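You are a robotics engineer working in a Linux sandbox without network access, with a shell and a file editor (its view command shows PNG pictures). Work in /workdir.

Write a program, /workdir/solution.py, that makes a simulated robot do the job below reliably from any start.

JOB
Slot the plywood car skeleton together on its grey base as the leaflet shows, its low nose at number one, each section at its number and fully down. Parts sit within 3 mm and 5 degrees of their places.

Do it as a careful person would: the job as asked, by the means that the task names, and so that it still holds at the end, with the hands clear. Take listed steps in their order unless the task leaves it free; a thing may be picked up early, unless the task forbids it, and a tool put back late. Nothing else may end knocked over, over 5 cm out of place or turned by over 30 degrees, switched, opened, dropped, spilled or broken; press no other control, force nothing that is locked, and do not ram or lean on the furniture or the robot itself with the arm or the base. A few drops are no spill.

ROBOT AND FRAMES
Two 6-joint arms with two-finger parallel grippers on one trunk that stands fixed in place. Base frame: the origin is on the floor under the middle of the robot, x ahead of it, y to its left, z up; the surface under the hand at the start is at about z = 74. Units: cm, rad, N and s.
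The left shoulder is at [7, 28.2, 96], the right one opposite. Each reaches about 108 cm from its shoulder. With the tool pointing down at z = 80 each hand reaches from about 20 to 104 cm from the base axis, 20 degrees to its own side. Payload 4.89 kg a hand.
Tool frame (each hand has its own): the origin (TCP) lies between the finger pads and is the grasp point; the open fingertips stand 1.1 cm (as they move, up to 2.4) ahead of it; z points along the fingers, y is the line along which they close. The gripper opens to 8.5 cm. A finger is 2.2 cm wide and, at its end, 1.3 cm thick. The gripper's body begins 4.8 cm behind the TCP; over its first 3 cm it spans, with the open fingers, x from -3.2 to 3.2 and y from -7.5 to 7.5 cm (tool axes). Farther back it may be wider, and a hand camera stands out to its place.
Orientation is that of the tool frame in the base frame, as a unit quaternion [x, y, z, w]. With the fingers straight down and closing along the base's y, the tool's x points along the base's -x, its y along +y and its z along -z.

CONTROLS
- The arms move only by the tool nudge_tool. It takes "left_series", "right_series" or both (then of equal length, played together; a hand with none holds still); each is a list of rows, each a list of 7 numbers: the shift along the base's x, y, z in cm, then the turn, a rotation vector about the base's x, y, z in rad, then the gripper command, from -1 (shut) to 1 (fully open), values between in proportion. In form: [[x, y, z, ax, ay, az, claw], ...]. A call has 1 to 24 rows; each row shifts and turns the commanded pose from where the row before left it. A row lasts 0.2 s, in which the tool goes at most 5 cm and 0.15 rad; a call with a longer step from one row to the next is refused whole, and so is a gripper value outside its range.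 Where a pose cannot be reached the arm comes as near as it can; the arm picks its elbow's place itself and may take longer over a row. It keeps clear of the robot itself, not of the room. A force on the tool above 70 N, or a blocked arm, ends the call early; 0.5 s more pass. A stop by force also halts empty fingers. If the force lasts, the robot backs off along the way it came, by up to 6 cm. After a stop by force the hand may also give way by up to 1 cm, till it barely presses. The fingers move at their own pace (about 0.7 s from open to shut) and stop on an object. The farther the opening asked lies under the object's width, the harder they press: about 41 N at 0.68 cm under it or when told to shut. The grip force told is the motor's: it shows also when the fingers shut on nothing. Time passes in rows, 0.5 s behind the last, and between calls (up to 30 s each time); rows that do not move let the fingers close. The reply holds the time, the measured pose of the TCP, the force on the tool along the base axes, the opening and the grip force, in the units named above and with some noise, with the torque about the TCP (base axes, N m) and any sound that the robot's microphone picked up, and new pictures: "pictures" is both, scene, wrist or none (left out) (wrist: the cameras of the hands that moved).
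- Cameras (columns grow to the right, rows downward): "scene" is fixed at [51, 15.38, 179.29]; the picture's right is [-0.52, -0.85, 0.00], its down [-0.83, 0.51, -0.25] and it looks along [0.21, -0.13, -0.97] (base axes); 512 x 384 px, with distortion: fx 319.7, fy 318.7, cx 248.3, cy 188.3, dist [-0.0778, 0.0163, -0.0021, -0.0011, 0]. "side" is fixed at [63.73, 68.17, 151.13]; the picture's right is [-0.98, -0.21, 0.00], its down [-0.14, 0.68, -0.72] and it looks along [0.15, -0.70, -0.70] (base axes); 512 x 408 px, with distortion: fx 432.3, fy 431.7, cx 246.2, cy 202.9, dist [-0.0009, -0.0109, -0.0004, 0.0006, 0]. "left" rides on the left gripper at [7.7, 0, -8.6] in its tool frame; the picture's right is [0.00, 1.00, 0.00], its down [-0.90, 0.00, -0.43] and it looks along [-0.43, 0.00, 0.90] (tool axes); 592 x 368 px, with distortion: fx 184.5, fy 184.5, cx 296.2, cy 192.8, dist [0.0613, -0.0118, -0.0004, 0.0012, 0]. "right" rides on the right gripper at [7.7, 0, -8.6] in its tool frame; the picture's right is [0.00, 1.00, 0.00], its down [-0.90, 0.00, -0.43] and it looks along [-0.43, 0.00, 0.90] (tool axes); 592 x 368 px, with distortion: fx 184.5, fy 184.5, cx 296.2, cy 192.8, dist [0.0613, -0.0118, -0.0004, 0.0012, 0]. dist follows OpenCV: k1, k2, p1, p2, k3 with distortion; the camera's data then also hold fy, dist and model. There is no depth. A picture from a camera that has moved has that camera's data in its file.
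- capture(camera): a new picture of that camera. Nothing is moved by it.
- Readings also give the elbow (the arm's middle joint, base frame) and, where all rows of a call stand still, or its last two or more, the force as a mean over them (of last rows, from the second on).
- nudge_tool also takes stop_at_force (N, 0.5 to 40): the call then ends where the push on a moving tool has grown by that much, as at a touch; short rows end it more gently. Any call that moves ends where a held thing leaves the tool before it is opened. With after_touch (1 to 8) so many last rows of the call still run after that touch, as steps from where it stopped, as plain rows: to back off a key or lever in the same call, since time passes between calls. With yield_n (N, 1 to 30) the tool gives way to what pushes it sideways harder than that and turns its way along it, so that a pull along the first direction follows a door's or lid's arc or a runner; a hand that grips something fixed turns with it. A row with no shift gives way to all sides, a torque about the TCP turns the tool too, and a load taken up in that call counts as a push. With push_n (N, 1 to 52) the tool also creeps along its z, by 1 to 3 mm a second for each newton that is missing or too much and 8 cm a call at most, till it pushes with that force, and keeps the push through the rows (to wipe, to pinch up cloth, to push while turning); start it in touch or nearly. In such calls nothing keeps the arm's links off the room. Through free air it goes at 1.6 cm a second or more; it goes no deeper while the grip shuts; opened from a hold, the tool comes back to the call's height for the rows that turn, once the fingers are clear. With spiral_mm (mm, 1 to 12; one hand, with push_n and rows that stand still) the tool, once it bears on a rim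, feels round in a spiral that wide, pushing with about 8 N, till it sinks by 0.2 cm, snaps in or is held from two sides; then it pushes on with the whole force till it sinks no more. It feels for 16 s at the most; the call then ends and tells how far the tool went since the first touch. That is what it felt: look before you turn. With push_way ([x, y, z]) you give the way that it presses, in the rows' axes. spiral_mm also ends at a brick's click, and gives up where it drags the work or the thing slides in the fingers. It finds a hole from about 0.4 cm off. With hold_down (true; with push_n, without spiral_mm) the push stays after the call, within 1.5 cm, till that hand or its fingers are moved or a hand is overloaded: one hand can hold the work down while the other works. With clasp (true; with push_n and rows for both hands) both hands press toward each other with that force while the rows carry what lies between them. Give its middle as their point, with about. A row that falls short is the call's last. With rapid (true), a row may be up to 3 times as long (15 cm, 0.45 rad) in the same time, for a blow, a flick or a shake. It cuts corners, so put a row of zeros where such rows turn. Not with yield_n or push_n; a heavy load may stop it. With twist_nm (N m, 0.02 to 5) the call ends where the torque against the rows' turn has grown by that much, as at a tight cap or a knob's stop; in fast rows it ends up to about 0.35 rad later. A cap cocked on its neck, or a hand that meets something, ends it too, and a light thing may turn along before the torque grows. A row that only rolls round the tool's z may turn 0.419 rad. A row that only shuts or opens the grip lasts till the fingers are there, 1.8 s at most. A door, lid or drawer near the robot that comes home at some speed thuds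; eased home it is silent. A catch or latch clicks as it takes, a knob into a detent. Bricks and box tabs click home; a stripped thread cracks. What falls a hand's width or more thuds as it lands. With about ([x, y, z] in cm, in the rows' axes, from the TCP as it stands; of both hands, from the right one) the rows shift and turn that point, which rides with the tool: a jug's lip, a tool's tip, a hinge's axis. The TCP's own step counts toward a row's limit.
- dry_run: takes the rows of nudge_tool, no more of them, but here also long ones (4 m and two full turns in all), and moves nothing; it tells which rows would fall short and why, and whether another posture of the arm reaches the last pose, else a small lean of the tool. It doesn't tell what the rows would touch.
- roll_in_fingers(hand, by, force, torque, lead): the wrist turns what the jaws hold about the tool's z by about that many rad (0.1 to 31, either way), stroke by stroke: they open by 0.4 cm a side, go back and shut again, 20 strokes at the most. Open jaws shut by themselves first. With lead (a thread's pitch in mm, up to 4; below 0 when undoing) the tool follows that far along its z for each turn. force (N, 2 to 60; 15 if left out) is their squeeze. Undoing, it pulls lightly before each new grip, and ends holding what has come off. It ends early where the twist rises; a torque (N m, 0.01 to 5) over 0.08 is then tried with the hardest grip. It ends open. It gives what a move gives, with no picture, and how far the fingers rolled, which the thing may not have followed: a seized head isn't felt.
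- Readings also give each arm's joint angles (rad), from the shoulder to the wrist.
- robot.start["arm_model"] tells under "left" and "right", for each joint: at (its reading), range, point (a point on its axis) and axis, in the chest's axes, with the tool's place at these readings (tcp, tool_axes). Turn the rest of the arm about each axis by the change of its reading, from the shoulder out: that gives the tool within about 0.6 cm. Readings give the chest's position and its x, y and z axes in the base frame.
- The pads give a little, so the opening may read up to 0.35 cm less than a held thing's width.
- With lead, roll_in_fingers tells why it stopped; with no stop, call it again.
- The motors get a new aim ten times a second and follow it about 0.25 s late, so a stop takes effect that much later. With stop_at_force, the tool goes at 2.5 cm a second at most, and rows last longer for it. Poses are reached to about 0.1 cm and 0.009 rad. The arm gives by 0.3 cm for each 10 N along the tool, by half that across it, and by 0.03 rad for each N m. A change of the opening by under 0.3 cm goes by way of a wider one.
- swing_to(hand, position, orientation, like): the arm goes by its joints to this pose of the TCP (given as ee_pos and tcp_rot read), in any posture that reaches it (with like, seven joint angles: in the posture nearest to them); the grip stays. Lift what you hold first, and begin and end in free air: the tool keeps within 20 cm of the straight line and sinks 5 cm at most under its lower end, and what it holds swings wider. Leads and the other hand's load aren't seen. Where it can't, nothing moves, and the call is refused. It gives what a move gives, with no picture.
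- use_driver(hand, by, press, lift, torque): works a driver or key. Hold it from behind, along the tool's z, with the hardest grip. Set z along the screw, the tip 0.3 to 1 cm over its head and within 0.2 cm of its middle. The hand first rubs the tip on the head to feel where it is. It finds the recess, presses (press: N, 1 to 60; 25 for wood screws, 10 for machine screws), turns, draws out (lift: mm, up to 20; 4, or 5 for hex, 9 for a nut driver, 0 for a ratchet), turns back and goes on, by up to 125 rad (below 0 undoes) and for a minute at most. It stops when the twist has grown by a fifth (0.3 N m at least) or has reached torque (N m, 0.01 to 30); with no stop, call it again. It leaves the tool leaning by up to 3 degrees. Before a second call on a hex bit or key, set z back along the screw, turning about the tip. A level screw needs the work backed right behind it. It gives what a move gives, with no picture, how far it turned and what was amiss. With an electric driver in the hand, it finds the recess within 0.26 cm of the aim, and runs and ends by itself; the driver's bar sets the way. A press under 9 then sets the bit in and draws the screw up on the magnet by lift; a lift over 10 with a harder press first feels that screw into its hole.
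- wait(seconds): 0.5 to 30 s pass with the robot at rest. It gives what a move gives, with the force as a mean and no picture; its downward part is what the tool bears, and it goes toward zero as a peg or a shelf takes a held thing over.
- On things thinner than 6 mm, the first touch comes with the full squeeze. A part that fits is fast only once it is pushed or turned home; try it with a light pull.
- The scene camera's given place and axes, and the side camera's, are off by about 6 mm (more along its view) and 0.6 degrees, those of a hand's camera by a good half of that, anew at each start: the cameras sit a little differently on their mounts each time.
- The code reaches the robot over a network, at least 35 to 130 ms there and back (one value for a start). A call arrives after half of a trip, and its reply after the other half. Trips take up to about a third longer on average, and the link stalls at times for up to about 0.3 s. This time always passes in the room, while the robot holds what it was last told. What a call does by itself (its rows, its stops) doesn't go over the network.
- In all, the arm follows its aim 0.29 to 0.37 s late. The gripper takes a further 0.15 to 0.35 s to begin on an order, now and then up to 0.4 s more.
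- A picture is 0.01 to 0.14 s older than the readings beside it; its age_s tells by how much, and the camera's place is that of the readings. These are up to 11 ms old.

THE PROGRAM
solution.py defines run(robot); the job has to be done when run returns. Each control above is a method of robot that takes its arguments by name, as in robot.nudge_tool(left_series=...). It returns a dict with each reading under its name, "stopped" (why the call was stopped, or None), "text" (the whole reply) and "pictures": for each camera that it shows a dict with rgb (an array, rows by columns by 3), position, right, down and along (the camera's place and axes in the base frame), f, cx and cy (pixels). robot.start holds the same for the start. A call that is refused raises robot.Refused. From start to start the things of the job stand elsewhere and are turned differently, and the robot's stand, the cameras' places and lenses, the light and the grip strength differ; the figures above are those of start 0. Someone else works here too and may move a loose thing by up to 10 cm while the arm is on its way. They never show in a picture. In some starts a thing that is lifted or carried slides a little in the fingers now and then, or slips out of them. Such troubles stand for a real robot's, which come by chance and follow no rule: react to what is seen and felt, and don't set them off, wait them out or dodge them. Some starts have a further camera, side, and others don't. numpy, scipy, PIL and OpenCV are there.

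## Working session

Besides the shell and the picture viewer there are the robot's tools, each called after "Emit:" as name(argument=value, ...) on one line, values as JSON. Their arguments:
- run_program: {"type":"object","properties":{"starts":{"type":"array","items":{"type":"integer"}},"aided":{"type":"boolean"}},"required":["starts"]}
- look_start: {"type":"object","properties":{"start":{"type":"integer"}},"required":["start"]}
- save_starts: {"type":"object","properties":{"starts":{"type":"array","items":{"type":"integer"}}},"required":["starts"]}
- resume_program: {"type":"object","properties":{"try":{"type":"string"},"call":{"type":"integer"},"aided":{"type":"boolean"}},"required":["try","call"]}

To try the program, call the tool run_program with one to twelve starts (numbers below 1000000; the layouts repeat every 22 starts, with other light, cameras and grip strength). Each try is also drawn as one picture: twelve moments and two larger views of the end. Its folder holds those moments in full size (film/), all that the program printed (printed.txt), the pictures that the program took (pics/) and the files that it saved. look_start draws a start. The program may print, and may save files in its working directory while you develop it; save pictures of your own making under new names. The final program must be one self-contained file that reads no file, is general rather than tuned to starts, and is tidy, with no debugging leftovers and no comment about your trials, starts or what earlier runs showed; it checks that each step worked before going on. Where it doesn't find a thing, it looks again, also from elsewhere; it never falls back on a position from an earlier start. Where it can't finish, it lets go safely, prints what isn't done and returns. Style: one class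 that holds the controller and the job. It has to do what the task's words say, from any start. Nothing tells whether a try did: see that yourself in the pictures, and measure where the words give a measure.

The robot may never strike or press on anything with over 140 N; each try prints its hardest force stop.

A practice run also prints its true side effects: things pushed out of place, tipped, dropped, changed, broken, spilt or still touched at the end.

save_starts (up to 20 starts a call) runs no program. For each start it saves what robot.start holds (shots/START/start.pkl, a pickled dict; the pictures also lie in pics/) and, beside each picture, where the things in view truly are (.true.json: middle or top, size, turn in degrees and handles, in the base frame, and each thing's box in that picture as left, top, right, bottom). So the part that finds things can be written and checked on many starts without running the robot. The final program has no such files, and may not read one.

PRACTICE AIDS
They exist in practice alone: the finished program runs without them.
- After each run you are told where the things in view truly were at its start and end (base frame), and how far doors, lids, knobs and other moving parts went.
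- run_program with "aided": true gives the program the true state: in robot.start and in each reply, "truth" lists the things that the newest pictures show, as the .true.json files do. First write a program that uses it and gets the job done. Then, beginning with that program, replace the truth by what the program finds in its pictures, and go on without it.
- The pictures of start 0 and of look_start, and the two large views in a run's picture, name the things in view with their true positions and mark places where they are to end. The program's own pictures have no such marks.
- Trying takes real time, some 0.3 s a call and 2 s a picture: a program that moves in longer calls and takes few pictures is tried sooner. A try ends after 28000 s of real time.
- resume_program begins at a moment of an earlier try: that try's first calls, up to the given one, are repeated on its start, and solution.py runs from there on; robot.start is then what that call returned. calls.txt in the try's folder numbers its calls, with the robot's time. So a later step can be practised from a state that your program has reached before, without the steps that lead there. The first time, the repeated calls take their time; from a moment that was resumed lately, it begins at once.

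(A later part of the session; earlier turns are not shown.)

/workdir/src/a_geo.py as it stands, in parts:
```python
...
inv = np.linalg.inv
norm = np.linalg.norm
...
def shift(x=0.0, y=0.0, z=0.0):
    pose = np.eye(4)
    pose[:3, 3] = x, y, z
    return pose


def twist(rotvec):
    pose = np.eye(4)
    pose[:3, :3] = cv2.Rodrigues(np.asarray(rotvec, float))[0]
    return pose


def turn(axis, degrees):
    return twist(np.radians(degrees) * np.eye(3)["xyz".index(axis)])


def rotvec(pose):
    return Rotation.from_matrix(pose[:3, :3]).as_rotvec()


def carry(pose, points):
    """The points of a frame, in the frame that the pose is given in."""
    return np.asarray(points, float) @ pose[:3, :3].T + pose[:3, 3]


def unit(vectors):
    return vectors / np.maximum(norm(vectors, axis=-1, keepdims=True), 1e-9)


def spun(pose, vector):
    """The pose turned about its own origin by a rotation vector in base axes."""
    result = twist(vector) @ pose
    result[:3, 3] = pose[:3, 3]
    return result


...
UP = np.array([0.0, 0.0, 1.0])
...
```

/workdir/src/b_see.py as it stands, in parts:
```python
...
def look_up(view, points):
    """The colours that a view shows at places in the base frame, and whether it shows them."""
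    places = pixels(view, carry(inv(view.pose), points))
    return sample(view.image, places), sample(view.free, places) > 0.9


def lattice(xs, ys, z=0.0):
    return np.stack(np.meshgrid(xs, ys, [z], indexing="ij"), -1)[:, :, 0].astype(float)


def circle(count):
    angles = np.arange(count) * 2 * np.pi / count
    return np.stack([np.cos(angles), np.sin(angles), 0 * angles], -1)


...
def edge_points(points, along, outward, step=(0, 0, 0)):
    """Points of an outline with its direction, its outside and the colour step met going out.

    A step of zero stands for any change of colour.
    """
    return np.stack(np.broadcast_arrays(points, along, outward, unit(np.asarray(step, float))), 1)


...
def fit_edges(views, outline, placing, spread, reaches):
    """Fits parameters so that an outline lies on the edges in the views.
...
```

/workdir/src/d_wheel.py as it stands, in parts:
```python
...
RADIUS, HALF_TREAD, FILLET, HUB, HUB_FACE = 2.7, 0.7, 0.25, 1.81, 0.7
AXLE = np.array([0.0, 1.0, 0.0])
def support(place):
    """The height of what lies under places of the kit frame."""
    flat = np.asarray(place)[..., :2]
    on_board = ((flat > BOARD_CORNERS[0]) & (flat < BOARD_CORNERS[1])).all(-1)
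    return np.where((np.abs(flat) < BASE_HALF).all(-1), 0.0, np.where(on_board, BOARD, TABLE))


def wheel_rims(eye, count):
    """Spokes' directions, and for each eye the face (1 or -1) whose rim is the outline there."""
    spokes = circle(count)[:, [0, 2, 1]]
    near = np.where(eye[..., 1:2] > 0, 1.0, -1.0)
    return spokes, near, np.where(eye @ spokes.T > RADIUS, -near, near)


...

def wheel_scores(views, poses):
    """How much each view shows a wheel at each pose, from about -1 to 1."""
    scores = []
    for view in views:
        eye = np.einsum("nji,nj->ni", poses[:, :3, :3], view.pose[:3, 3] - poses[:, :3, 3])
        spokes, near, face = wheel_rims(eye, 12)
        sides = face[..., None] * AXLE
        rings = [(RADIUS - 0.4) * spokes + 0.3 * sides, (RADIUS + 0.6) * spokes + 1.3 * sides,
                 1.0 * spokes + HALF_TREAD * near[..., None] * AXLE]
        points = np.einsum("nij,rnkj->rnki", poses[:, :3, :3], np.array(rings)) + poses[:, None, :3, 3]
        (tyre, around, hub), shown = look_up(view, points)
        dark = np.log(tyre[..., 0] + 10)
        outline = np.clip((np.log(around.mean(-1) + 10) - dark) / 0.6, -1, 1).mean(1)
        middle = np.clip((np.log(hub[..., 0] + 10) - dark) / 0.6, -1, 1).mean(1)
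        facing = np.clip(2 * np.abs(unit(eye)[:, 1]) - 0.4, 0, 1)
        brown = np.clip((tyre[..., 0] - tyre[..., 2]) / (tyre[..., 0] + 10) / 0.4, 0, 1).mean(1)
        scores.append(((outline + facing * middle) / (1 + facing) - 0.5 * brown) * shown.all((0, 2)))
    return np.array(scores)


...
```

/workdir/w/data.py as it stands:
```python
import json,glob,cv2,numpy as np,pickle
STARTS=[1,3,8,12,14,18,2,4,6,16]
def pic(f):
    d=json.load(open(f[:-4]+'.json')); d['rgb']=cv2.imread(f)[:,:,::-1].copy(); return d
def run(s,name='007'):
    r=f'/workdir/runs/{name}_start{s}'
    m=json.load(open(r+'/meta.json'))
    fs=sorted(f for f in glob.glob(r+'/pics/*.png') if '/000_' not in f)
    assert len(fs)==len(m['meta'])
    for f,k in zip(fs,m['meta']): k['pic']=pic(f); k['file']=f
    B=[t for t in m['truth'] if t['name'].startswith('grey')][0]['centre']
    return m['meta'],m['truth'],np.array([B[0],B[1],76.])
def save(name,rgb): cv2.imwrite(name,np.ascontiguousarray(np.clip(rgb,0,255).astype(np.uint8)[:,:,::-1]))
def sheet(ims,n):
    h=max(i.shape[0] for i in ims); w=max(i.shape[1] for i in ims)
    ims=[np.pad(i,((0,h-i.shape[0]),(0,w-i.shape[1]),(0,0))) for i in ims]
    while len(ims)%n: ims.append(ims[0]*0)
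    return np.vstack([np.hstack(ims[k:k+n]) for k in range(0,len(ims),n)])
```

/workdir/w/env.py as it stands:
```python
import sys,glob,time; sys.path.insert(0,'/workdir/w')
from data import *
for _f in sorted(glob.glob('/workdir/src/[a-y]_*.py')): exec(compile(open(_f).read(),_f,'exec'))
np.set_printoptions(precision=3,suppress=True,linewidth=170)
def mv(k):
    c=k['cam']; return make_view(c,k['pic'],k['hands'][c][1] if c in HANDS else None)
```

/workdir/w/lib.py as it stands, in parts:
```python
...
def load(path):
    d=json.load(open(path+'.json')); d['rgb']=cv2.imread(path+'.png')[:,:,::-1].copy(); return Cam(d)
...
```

View /workdir/w/m.png

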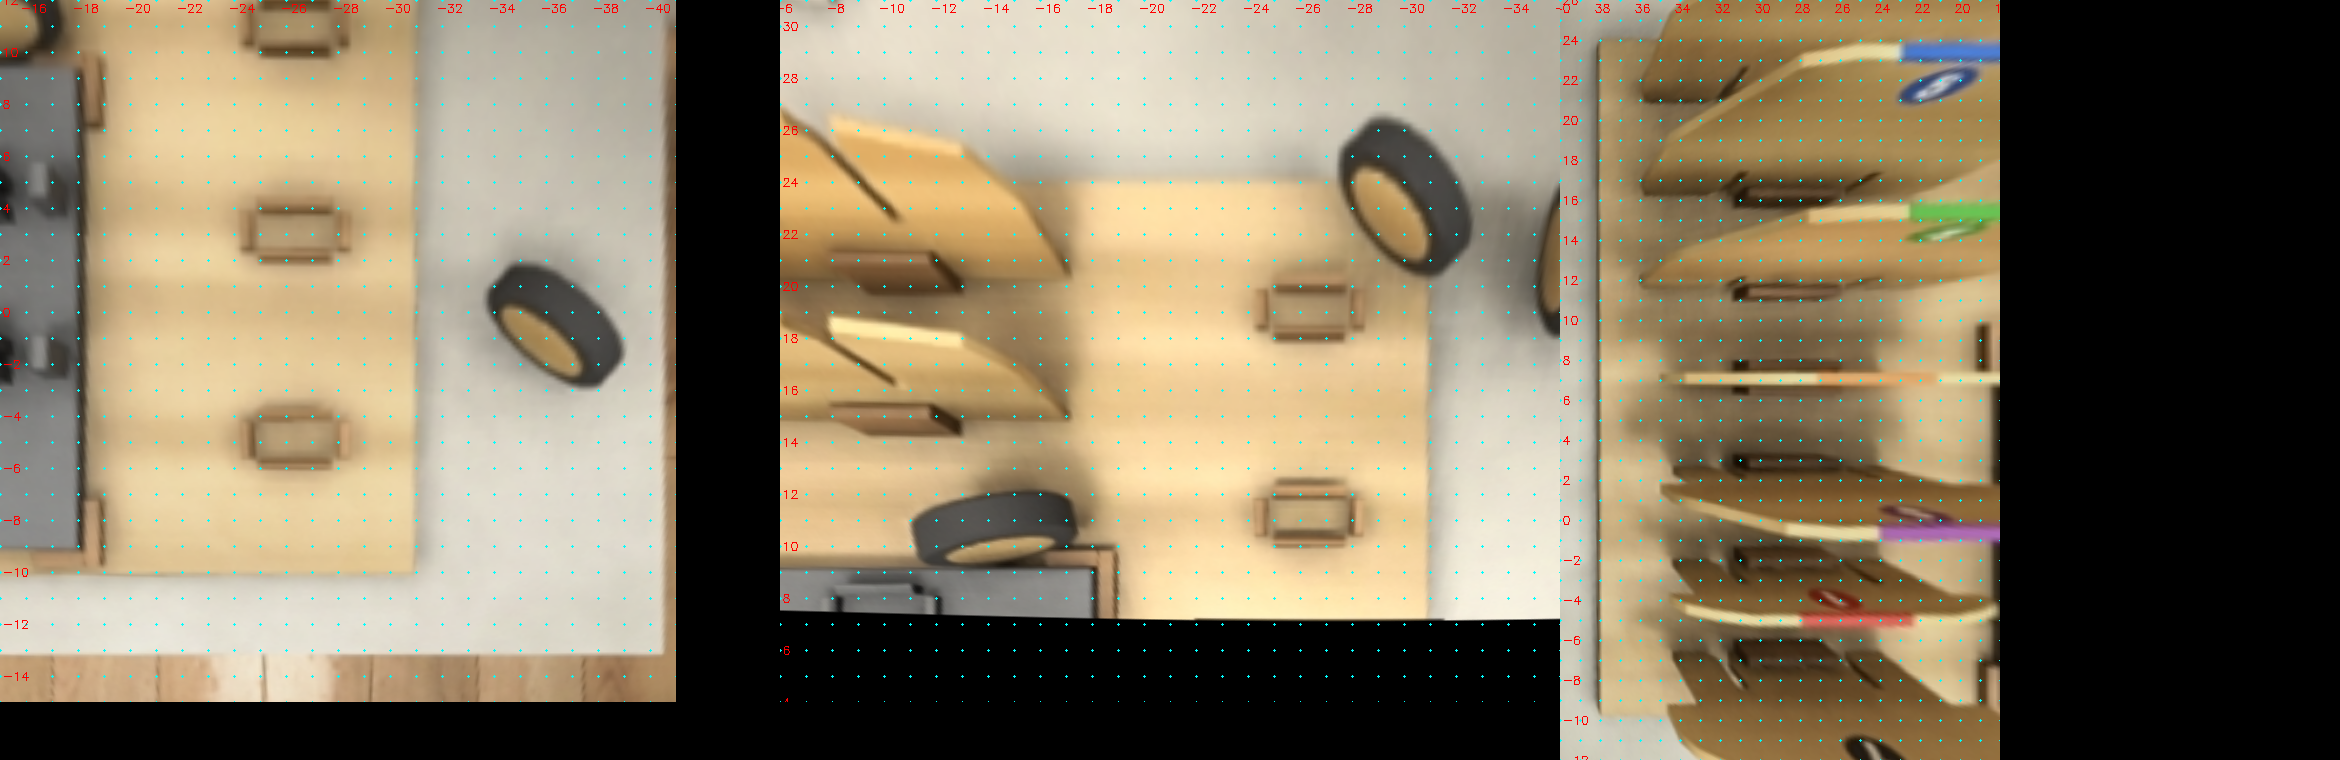

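```bash
cd /workdir && cat > src/e_plate.py <<'E'


# -------------------------------------------------------------------- plates

HALF_PLY, HALF_BAND = 0.2, 2.2
CUT_EDGE, FACE = np.array([245.0, 215.0, 150.0]), np.array([170.0, 135.0, 85.0])
ROOF = np.array([(17, 4.6), (15.9, 5.8), (13.15, 6.75), (12.05, 7.0), (8.95, 7.75), (7.85, 8.2), (4.75, 10.2),
                 (3.65, 10.65), (0.55, 11.6), (-0.55, 11.75), (-3.65, 11.55), (-4.75, 11.4), (-7.85, 10.8),
                 (-8.95, 10.45), (-12.05, 9.2), (-13.15, 8.8), (-16.1, 7.6), (-16.99, 5.0)])
SLOT_FLOOR, SLOT_DEPTH, GAUGE = 4.0, 2.8, 3.0
# For each section: half its width, its height, its belt line, half its roof, and whether it has wheel arches.
SECTIONS = [(6.7, 5.6, 4.0, 5.4, True), (7.1, 6.6, 5.0, 5.7, True), (7.2, 9.3, 5.4, 4.8, False),
            (7.3, 10.6, 5.4, 4.8, False), (7.2, 10.3, 5.4, 4.8, False), (7.1, 9.5, 5.4, 4.8, True),
            (6.8, 7.8, 5.4, 4.8, True)]


def make_plate(name, corners, top, colour=None):
    """A plate from its corners (counter-clockwise) and its top line (by falling x)."""
    points, along = [], []
    for start, end in zip(np.array(corners), np.roll(corners, -1, 0)):
        count = int(norm(end - start) / 0.4)
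        points += [start + (end - start) * (k + 1) / (count + 1) for k in range(count)]
        along += [unit(end - start)] * count
    points, along = (np.insert(values, 1, 0.0, axis=1) for values in (points, along))
    outward = np.cross(along, -AXLE)
    xs, tops = np.array(top)[::-1].T
    crest = (outward[:, 2] > 0.6) & (points[:, 2] > np.interp(points[:, 0], xs, tops) - 0.1)
    return SimpleNamespace(name=name, colour=colour, xs=xs, tops=tops, half=HALF_PLY, points=points, along=along,
                           outward=outward, crest=crest, pose=None, placed=False)


def make_profile(name):
    corners = [(-17, 0), (17, 0)]
    for x, height in ROOF:
        slots = STATIONS[np.abs(STATIONS - x) < 0.6]
        cut = [(s + 0.23 * np.sign(x - s), z) for s in slots for z in (height - 0.8, SLOT_FLOOR)]
        corners += [(x, height)] + cut if np.all(x > slots) else cut[::-1] + [(x, height)]
    return make_plate(name, corners, ROOF)


def make_section(number):
    width, height, belt, roof, arched = SECTIONS[number - 1]
    notch = [(GAUGE + side * half, z) for side in (-1, 1)
             for half, z in [(0.5, 0), (0.23, 0.7), (0.23, SLOT_DEPTH)][::-side]]
    sill = [(5.3, 0), (5.3, 3.8), (width, 3.8)] if arched else [(width - 0.5, 0), (width, 1.2)]
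    top = [(width, belt), (width - 0.3, belt + 0.6), (roof, height - 0.45), (0.7 * roof, height)]

    def mirrored(half):
        return half + [(-x, z) for x, z in half[::-1]]

    return make_plate(f"section {number}", mirrored(notch + sill + top), mirrored(top), NUMBER_COLOURS[number - 1])


def plate_outline(plate, eye):
    """The outline of a plate against whatever lies behind it."""
    facing = np.sum((eye - plate.points) * plate.outward, 1) > 0
    face = np.where(facing, -HALF_PLY, HALF_PLY) * np.sign(eye[1])
    return edge_points(plate.points + face[:, None] * AXLE, plate.along, plate.outward)


def crest_colours(plate):
    colours = np.tile(CUT_EDGE, (plate.crest.sum(), 1))
    if plate.colour is not None:
        colours[np.abs(plate.points[plate.crest, 0]) < HALF_BAND] = plate.colour
    return colours


def crest_outline(plate, eye):
    """The rims of a standing plate's light top edge, and the ends of its band or of its teeth."""
    points, along = plate.points[plate.crest], plate.along[plate.crest]
    seen = np.sum(unit(eye - points) * plate.outward[plate.crest], 1) > 0.3
    edges = [edge_points(points + HALF_PLY * side, along, side, FACE - crest_colours(plate))[seen]
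             for side in (AXLE, -AXLE)]
    for side in (1, -1):
        ends = np.full(3, side * HALF_BAND) if plate.colour is not None else STATIONS - side * 0.55
        step = CUT_EDGE - plate.colour if plate.colour is not None else FACE - CUT_EDGE
        across = np.c_[ends, np.linspace(-0.08, 0.08, len(ends)), np.interp(ends, plate.xs, plate.tops)]
        edges.append(edge_points(across, AXLE, (side, 0, 0), step))
    return np.concatenate(edges)


def crest_scores(views, plate, poses):
    """How much the views show the plate's top edge, and its colour, at each pose: about 0 to 1."""
    points, expected = plate.points[plate.crest], crest_colours(plate)
    band = (expected != CUT_EDGE).any(1)
    lines = np.array([points, points + 0.5 * AXLE, points - 0.5 * AXLE])
    total, weight = 0.0, 0.5
    for view in views:
        colours, shown = look_up(view, np.einsum("nij,lkj->lnki", poses[:, :3, :3], lines) + poses[:, None, :3, 3])
        ridge = np.clip(np.sum((colours[0] - colours[1:]) * unit(expected - FACE), -1) / 50, -1, 1).mean((0, 2))
        if band.any():
            change = colours[0][:, band].mean(1) - colours[0][:, ~band].mean(1)
            ridge = 0.5 * ridge + 0.5 * np.clip(1 - norm(change - (plate.colour - CUT_EDGE), axis=1)
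                                                / norm(plate.colour - CUT_EDGE), -0.5, 1)
        share = shown.all(0).mean(1) > 0.8
        total, weight = total + share * ridge, weight + share
    return total / weight


def fit_standing(views, plate, guess, reach=0.4):
    """A standing plate's pose fitted to its top edge, and the best share of it that fits in a view."""
    def pose(params):
        return guess @ shift(params[0], params[1]) @ twist(params[2] * UP)

    params, shares = fit_edges(views, lambda eye: crest_outline(plate, eye),
                               lambda params, view: inv(view.pose) @ pose(params),
                               (0.7, 0.3, 0.03), (reach, 0.3, 0.2, 0.15))
    return pose(params), shares.max()


def fit_facing(view, plate, guess, search):
    """A plate's pose within its own plane, from a view of its face, and the share of its outline that fits."""
    if search:
        grain = 0.15
        xs, zs = np.arange(-search - 18, search + 18, grain), np.arange(-search - 1, search + 13, grain)
        sheet = lattice(xs, zs)[..., [0, 2, 1]]
        cells = np.round((plate.points[:, ::2] + (18, 1)) / grain).astype(int)
        kernels = np.zeros((2, int(36 / grain), int(14 / grain)), np.float32)
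        kernels[:, cells[:, 0], cells[:, 1]] = np.abs(plate.outward[:, ::2].T)
        matches = []
        for angle in np.arange(-8, 8.1, 1.0) * search:
            frame = guess @ shift(z=plate.tops.max()) @ turn("y", angle) @ shift(z=-plate.tops.max())
            colours, shown = look_up(view, carry(frame, sheet))
            colours, shown = cv2.GaussianBlur(colours, None, 1), cv2.erode(shown.astype(np.uint8), np.ones((7, 7)))
            rises = [np.minimum(norm(rise, axis=2), 12) * shown for rise in np.gradient(colours, axis=(0, 1))]
            scores = sum(cv2.matchTemplate(rise.astype(np.float32), kernel, cv2.TM_CCORR)
                         for rise, kernel in zip(rises, kernels))
            i, j = np.unravel_index(scores.argmax(), scores.shape)
            matches.append((scores[i, j], frame @ shift(i * grain - search, 0, j * grain - search)))
        guess = max(matches, key=lambda match: match[0])[1]

    def pose(params):
        return guess @ shift(params[0], 0, params[1]) @ twist(params[2] * AXLE)

    params, shares = fit_edges([view], lambda eye: plate_outline(plate, eye),
                               lambda params, view: inv(view.pose) @ pose(params), (0.5, 0.5, 0.1), (0.4, 0.3, 0.2, 0.2))
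    return pose(params), shares[0]


# -------------------------------------------------------------------- solids

CAR_X = 1.0
POCKETS = [(CAR_X + x, y) for x in (6.4, -6.4) for y in (10.5, -10.5)]
WHEEL_HOLDERS = [(x, -26.0) for x in (-5.0, 3.0, 11.0, 19.0)]
PROFILE_HOLDERS = (15.1, 20.6)
SECTION_HOLDERS = [(-7.0 + 4.7 * k, 29.0) for k in range(7)]
LENGTHWISE = turn("z", 90)


def block(pose, half_length, half, height):
    return SimpleNamespace(pose=pose, xs=np.array([-half_length, half_length]), tops=np.full(2, height), half=half)


def fixtures(kit):
    """The forks, stops, pockets and holders on the base and on the board."""
    places = [(CAR_X + side * GAUGE, y, length, 0.8, 2.6) for side in (1, -1)
              for y, length in ((16.0, 2.3), (-2.2, 1.0), (-16.0, 2.3))]
    places += [(x, y, 2.1, 1.15, 0.8) for x, y in POCKETS]
    places += [(x, y, 2.1, 1.15, BOARD + 0.8) for x, y in WHEEL_HOLDERS]
    places += [(x, y, 1.8, 0.8, BOARD + 2.6) for x in PROFILE_HOLDERS for y in (11, -11)]
    places += [(x, y, 2.3, 0.8, BOARD + 1.6) for x, y in SECTION_HOLDERS]
    places += [(0.0, 0.0, BASE_HALF[1] + 0.7, BASE_HALF[0] + 0.7, 0.0)]
    return [block(kit @ shift(x, y) @ LENGTHWISE, *size) for x, y, *size in places]


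def wheel_solid(pose):
    if abs(pose[2, 1]) > 0.5:
        return block(shift(*pose[:3, 3]), RADIUS, RADIUS, HALF_TREAD)
    xs = np.linspace(-RADIUS, RADIUS, 13)
    upright = shift(*pose[:3, 3]) @ twist(np.arctan2(-pose[0, 1], pose[1, 1]) * UP)
    return SimpleNamespace(pose=upright, xs=xs, tops=np.sqrt(np.abs(RADIUS ** 2 - xs ** 2)), half=HALF_TREAD)


def gaps(solid, points):
    """About how far each point is from a solid that stands on the table."""
    x, y, z = np.moveaxis(carry(inv(solid.pose), points), -1, 0)
    return np.maximum(np.maximum(np.abs(x) - solid.xs[-1], np.abs(y) - solid.half),
                      0.85 * (z - np.interp(x, solid.xs, solid.tops)))


def hidden(plates, eye, points):
    """Whether one of the plates stands between the eye and each point."""
    covered = np.zeros(points.shape[:-1], bool)
    for plate in plates:
        start, ends = carry(inv(plate.pose), eye), carry(inv(plate.pose), points)
        part = start[1] / (start[1] - ends[..., 1] + 1e-9)
        x, _, z = np.moveaxis(start + part[..., None] * (ends - start), -1, 0)
        covered |= (part > 0) & (part < 1) & (np.abs(x) < plate.xs[-1]) & (z < np.interp(x, plate.xs, plate.tops))
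    return covered
E
python3 - <<'E'
s=open('src/d_wheel.py').read()
a=s.index('def wheel_scores')
s=s[:a]+'''def wheel_scores(views, poses, plates):
    """How much the views show a wheel at each pose, from about -1 to 1."""
    axes, centres = poses[:, :3, :3], poses[:, :3, 3]
    total, weights = np.zeros(len(poses)), np.full(len(poses), 0.3)
    for view in views:
        eye = view.pose[:3, 3]
        used = look_up(view, centres)[1] & ~hidden(plates, eye, centres)
        if not used.any():
            continue
        local = np.einsum("nji,nj->ni", axes[used], eye - centres[used])
        spokes, near, face = wheel_rims(local, 10)
        sides = face[..., None] * AXLE
        rings = np.array([(RADIUS - 0.45) * spokes + 0.3 * sides, (RADIUS + 0.5) * spokes + 1.2 * sides,
                          1.0 * spokes + HALF_TREAD * near[..., None] * AXLE])
        (tyre, around, hub), shown = look_up(view, rings @ axes[used].transpose(0, 2, 1) + centres[used, None])
        dark = np.log(tyre[..., 0] + 10)
        outline = np.clip((np.log(around[..., 0] + 10) - dark) / 0.5, -1, 1).mean(1)
        middle = np.clip((hub[..., 0] - hub[..., 2] - tyre[..., 0] + tyre[..., 2]) / 30, -1, 1).mean(1)
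        facing = np.clip(2 * np.abs(unit(local)[:, 1]) - 0.4, 0, 1)
        brown = np.clip((tyre[..., 0] - tyre[..., 2]) / (tyre[..., 0] + 10) / 0.4, 0, 1).mean(1)
        weight = shown.all((0, 2)) * np.clip(view.focal[0] / norm(local, axis=1) / 4, 0, 1.5)
        total[used] += weight * ((outline + facing * middle) / (1 + facing) - 0.5 * brown)
        weights[used] += weight
    return total / weights


def find_wheels(views, kit, plates, middle=(12.0, 0.0), reach=(30.0, 55.0)):
    """Standing or lying wheels in a part of the kit frame, each with its score, the best first."""
    places = lattice(*(np.arange(at - far, at + far, 0.5) for at, far in zip(middle, reach))).reshape(-1, 3)
    places[:, 2] = support(places)
    standing = [shift(z=RADIUS) @ turn("z", yaw) for yaw in range(0, 180, 15)]
    poses = []
    for stances, tyre, count in ((standing, [(0, 0, 2 * RADIUS - 0.5)], 1200),
                                 ([shift(z=HALF_TREAD) @ turn("x", 90)], 2.25 * circle(6) + 1.2 * UP, 4000)):
        points, total, weights = carry(kit, places[:, None] + tyre), 0.0, 0.3
        for view in views:
            colours, shown = look_up(view, points)
            shown &= ~hidden(plates, view.pose[:3, 3], points)
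            darkness = np.clip(np.log(np.percentile(view.image[::4, ::4, 0], 80) / (colours[..., 0] + 1)), 0, 1.2)
            total, weights = total + np.sum(darkness * shown, 1), weights + shown.sum(1)
        darkest = places[np.argsort(-total / weights)[:count]]
        poses.append((kit @ np.array([shift(*place) for place in darkest])[:, None] @ stances).reshape(-1, 4, 4))
    poses = np.concatenate(poses)
    scores = wheel_scores(views, poses, plates)
    wheels = []
    while len(wheels) < 8 and scores.max() > 0.2:
        wheels.append((scores.max(), poses[scores.argmax()]))
        scores[norm(poses[:, :2, 3] - wheels[-1][1][:2, 3], axis=1) < 2.6] = 0
    return wheels


def fit_wheel(views, guess, slack=1.0):
    """A resting wheel's pose fitted to the views, and the share of its outline that fits in each."""
    def pose(params):
        return shift(*params[:3]) @ spun(guess, params[3] * UP)

    params, shares = fit_edges(views, wheel_outline, lambda params, view: inv(view.pose) @ pose(params),
                               (slack, slack, 0.5, 0.3), (slack, 0.6, 0.4, 0.3, 0.2))
    return pose(params), shares
'''
open('src/d_wheel.py','w').write(s)
E
cd w && cat > t_wheel.py <<'E'
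from env import *
cal=pickle.load(open('cal.pkl','rb'))
def truth_wheels(T): return [t for t in T if 'wheel' in t['name']]
for s in STARTS:
    M,T,B=run(s); K,mo=cal[s]
    V=[mv(k) for k in M]
    for v in V: v.pose=v.pose@mo[v.camera]
    R=[v for v,k in zip(V,M) if k['label']=='rack']
    plates=[]; line=''
    t=time.time()
    for n in range(1,8):
        p=make_section(n)
        poses=np.array([K@shift(x+dx,y+dy,BOARD)@LENGTHWISE for x,y in SECTION_HOLDERS for dx in (-.2,0,.2) for dy in np.arange(-3,3.1,.5)])
        sc=crest_scores(R,p,poses); b=sc.reshape(7,-1).max(1)
        p.pose,sh=fit_standing(R,p,poses[sc.argmax()]); plates.append(p)
        e=carry(inv(K),p.pose[:3,3])[:2]-SECTION_HOLDERS[b.argmax()]
        line+=f' {n}:{b.argmax()} {b.max():.2f}/{np.sort(b)[-2]:.2f} {sh:.1f} {e[0]:.2f},{e[1]:.2f}'
    print('start',s,line)
    C=[v for v,k in zip(V,M) if k['label'] in ('cal','survey')]; line=''
    for x in PROFILE_HOLDERS:
        p=make_profile('p')
        poses=np.array([K@shift(x+dx,dy,BOARD)@turn('z',yaw) for yaw in (90,-90) for dx in (-.2,0,.2) for dy in np.arange(-4,4.1,.5)])
        sc=crest_scores(C,p,poses); b=sc.reshape(2,-1).max(1)
        p.pose,sh=fit_standing(C,p,poses[sc.argmax()]); plates.append(p)
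        line+=f' {b} {sh:.2f} {carry(inv(K),p.pose[:3,3])[:2]-(x,0)} {rotvec(p.pose)[2]:.3f}'
    print('   ',line,round(time.time()-t,1))
    S=[v for v,k in zip(V,M) if k['label'] in ('park','cal','survey') and k['cam']!='side']
    t=time.time()
    W=find_wheels(S,K,plates); t2=time.time()-t; line=''
    for sc,P in W[:7]:
        t=min(truth_wheels(T),key=lambda t:norm(P[:2,3]-t['centre'][:2]))
        line+=f'  {sc:.2f}'+(' ok' if norm(P[:2,3]-t['centre'][:2])<1 else f' {carry(inv(K),P[:3,3]).round(0)}')
    print('   ',round(t2,1),line)
E
python3 t_wheel.py
```

```text
start 1  1:1 0.72/0.20 1.0 -0.01,-0.05 2:3 0.69/0.50 1.0 -0.00,-0.05 3:6 0.59/0.22 0.9 0.03,-0.04 4:4 0.72/0.33 1.0 0.03,-0.06 5:5 0.56/0.37 0.8 0.05,-0.09 6:2 0.72/0.19 1.0 -0.01,-0.05 7:0 0.53/0.23 0.8 -0.02,-0.03
     [0.499 0.154] 0.95 [0.02  0.024] 1.572 [0.347 0.103] 0.90 [-0.    -0.013] 1.573 1.3
    11.0   0.81 ok  0.75 ok  0.75 ok  0.63 ok  0.37 [36.  3.  1.]  0.31 [  2. -33.   1.]  0.30 [ 25. -31.   1.]
start 3  1:1 0.66/0.17 0.9 -0.01,0.01 2:3 0.65/0.49 1.0 -0.01,0.01 3:6 0.50/0.23 0.8 0.02,0.02 4:4 0.68/0.35 0.9 0.01,0.01 5:5 0.52/0.35 0.8 0.05,-0.02 6:2 0.70/0.20 0.9 -0.02,0.01 7:0 0.53/0.28 0.8 -0.02,0.03
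     [0.459 0.151] 1.00 [-0.005  0.056] 1.573 [0.258 0.098] 0.91 [-0.009 -0.009] 1.573 0.9
    7.2   0.62 ok  0.57 ok  0.55 ok  0.46 [-17. -47.   1.]  0.46 [-18. -54.   1.]  0.46 [-17. -50.   1.]  0.40 ok
start 8  1:1 0.70/0.19 1.0 -0.04,0.02 2:3 0.70/0.41 1.0 -0.03,0.02 3:6 0.59/0.22 0.9 -0.06,0.02 4:4 0.70/0.32 1.0 -0.04,0.05 5:5 0.55/0.35 1.0 -0.05,0.02 6:2 0.74/0.16 1.0 -0.04,0.03 7:0 0.53/0.25 0.9 -0.04,0.02
     [0.478 0.151] 0.98 [0.005 0.041] 1.572 [0.322 0.087] 0.85 [-0.023  0.034] 1.573 1.0
    5.7   0.74 ok  0.69 ok  0.62 ok  0.38 [32.  3.  1.]  0.32 [30. -5.  1.]  0.29 [-2. -2.  3.]  0.27 [32. -3.  1.]
start 12  1:1 0.69/0.17 1.0 0.02,0.00 2:3 0.68/0.43 1.0 0.04,-0.02 3:6 0.43/0.19 0.9 0.11,-0.02 4:4 0.68/0.35 1.0 0.09,-0.01 5:5 0.54/0.33 0.9 0.12,-0.04 6:2 0.70/0.16 1.0 0.03,-0.02 7:0 0.50/0.24 0.8 0.01,0.01
     [0.495 0.165] 1.00 [-0.005  0.013] 1.574 [0.31  0.114] 0.89 [-0.034  0.007] 1.576 0.9
    5.0   0.66 ok  0.60 ok  0.60 ok  0.60 ok  0.30 [35.  5.  1.]  0.26 [-3. -2.  3.]  0.23 [ -0. -34.   1.]
start 14  1:1 0.68/0.20 1.0 0.08,-0.01 2:3 0.70/0.41 1.0 0.09,-0.04 3:6 0.54/0.18 0.6 0.09,-0.02 4:4 0.71/0.39 1.0 0.09,-0.02 5:5 0.55/0.30 1.0 0.11,-0.04 6:2 0.72/0.19 1.0 0.08,-0.02 7:0 0.53/0.26 0.7 0.08,-0.01
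     [0.489 0.184] 0.97 [-0.027 -0.003] 1.573 [0.315 0.129] 0.82 [-0.003 -0.034] 1.571 0.8
    4.4   0.60 ok  0.58 ok  0.57 ok  0.53 ok  0.33 [34.  9.  1.]  0.29 [ 28. -15.   1.]  0.28 [-2. -2.  3.]
start 18  1:1 0.66/0.18 0.9 0.00,-0.01 2:3 0.67/0.45 0.9 -0.02,-0.00 3:6 0.36/0.21 0.6 0.02,0.00 4:4 0.67/0.33 0.9 -0.01,-0.04 5:5 0.52/0.29 0.7 -0.03,-0.02 6:2 0.71/0.14 0.6 -0.02,-0.02 7:0 0.47/0.27 0.7 -0.02,0.01
     [0.391 0.138] 1.00 [0.02 0.03] 1.572 [0.21  0.051] 0.81 [-0.04   0.043] 1.574 0.9
    5.5   0.79 ok  0.66 ok  0.66 ok  0.49 [-16. -49.   1.]  0.47 [-17. -52.   1.]  0.44 [-18. -55.   1.]  0.43 ok
start 2  1:1 0.67/0.18 1.0 -0.00,0.01 2:3 0.68/0.49 1.0 0.02,0.02 3:6 0.52/0.19 0.9 0.02,0.03 4:4 0.68/0.30 1.0 0.03,0.00 5:5 0.54/0.34 0.8 0.05,0.00 6:2 0.72/0.15 1.0 -0.00,0.02 7:0 0.51/0.22 0.8 -0.03,0.03
     [0.467 0.15 ] 1.00 [0.004 0.035] 1.571 [0.27  0.087] 0.91 [-0.015 -0.001] 1.570 0.9
    4.7   0.71 ok  0.70 ok  0.63 ok  0.60 ok  0.28 [-2. -2.  3.]  0.26 [36. -7.  1.]  0.24 [ 6. 13.  1.]
start 4  1:1 0.66/0.17 1.0 0.04,-0.02 2:3 0.66/0.44 1.0 0.01,-0.02 3:6 0.48/0.19 0.7 0.06,0.01 4:4 0.67/0.31 1.0 0.05,-0.01 5:5 0.52/0.31 0.8 0.11,-0.03 6:2 0.69/0.13 0.8 0.02,-0.01 7:0 0.49/0.25 0.8 0.04,-0.01
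     [0.426 0.141] 1.00 [-0.003  0.035] 1.572 [0.266 0.108] 0.92 [-0.031 -0.004] 1.571 0.9
    4.2   0.65 ok  0.62 ok  0.61 ok  0.60 ok  0.25 [-2. -2.  3.]  0.22 [36. -4.  1.]  0.21 [ 36. -13.   1.]
start 6  1:1 0.71/0.21 0.8 0.07,-0.02 2:3 0.68/0.50 1.0 0.07,-0.03 3:6 0.57/0.19 0.9 0.12,-0.03 4:4 0.71/0.41 1.0 0.10,-0.05 5:5 0.55/0.29 1.0 0.13,-0.06 6:2 0.72/0.14 1.0 0.05,-0.02 7:0 0.54/0.25 0.9 0.09,-0.00
     [0.479 0.154] 0.98 [-0.016  0.013] 1.574 [0.346 0.116] 0.86 [-0.055 -0.036] 1.576 1.1
    4.6   0.60 ok  0.55 ok  0.53 ok  0.48 [-16. -45.   1.]  0.48 [-17. -48.   1.]  0.47 [-17. -52.   1.]  0.47 ok
start 16  1:1 0.70/0.18 1.0 0.09,-0.03 2:3 0.68/0.49 1.0 0.07,-0.05 3:6 0.54/0.16 0.8 0.09,-0.02 4:4 0.72/0.39 1.0 0.09,-0.07 5:5 0.56/0.29 0.9 0.13,-0.06 6:2 0.72/0.16 1.0 0.08,-0.05 7:0 0.53/0.25 0.8 0.08,-0.02
     [0.483 0.171] 1.00 [-0.008  0.005] 1.574 [0.28 0.11] 0.93 [-0.035 -0.002] 1.575 0.8
    4.1   0.65 ok  0.63 ok  0.59 ok  0.56 ok  0.48 [-16. -44.   1.]  0.47 [-16. -46.   1.]  0.46 [-17. -52.   1.]
```

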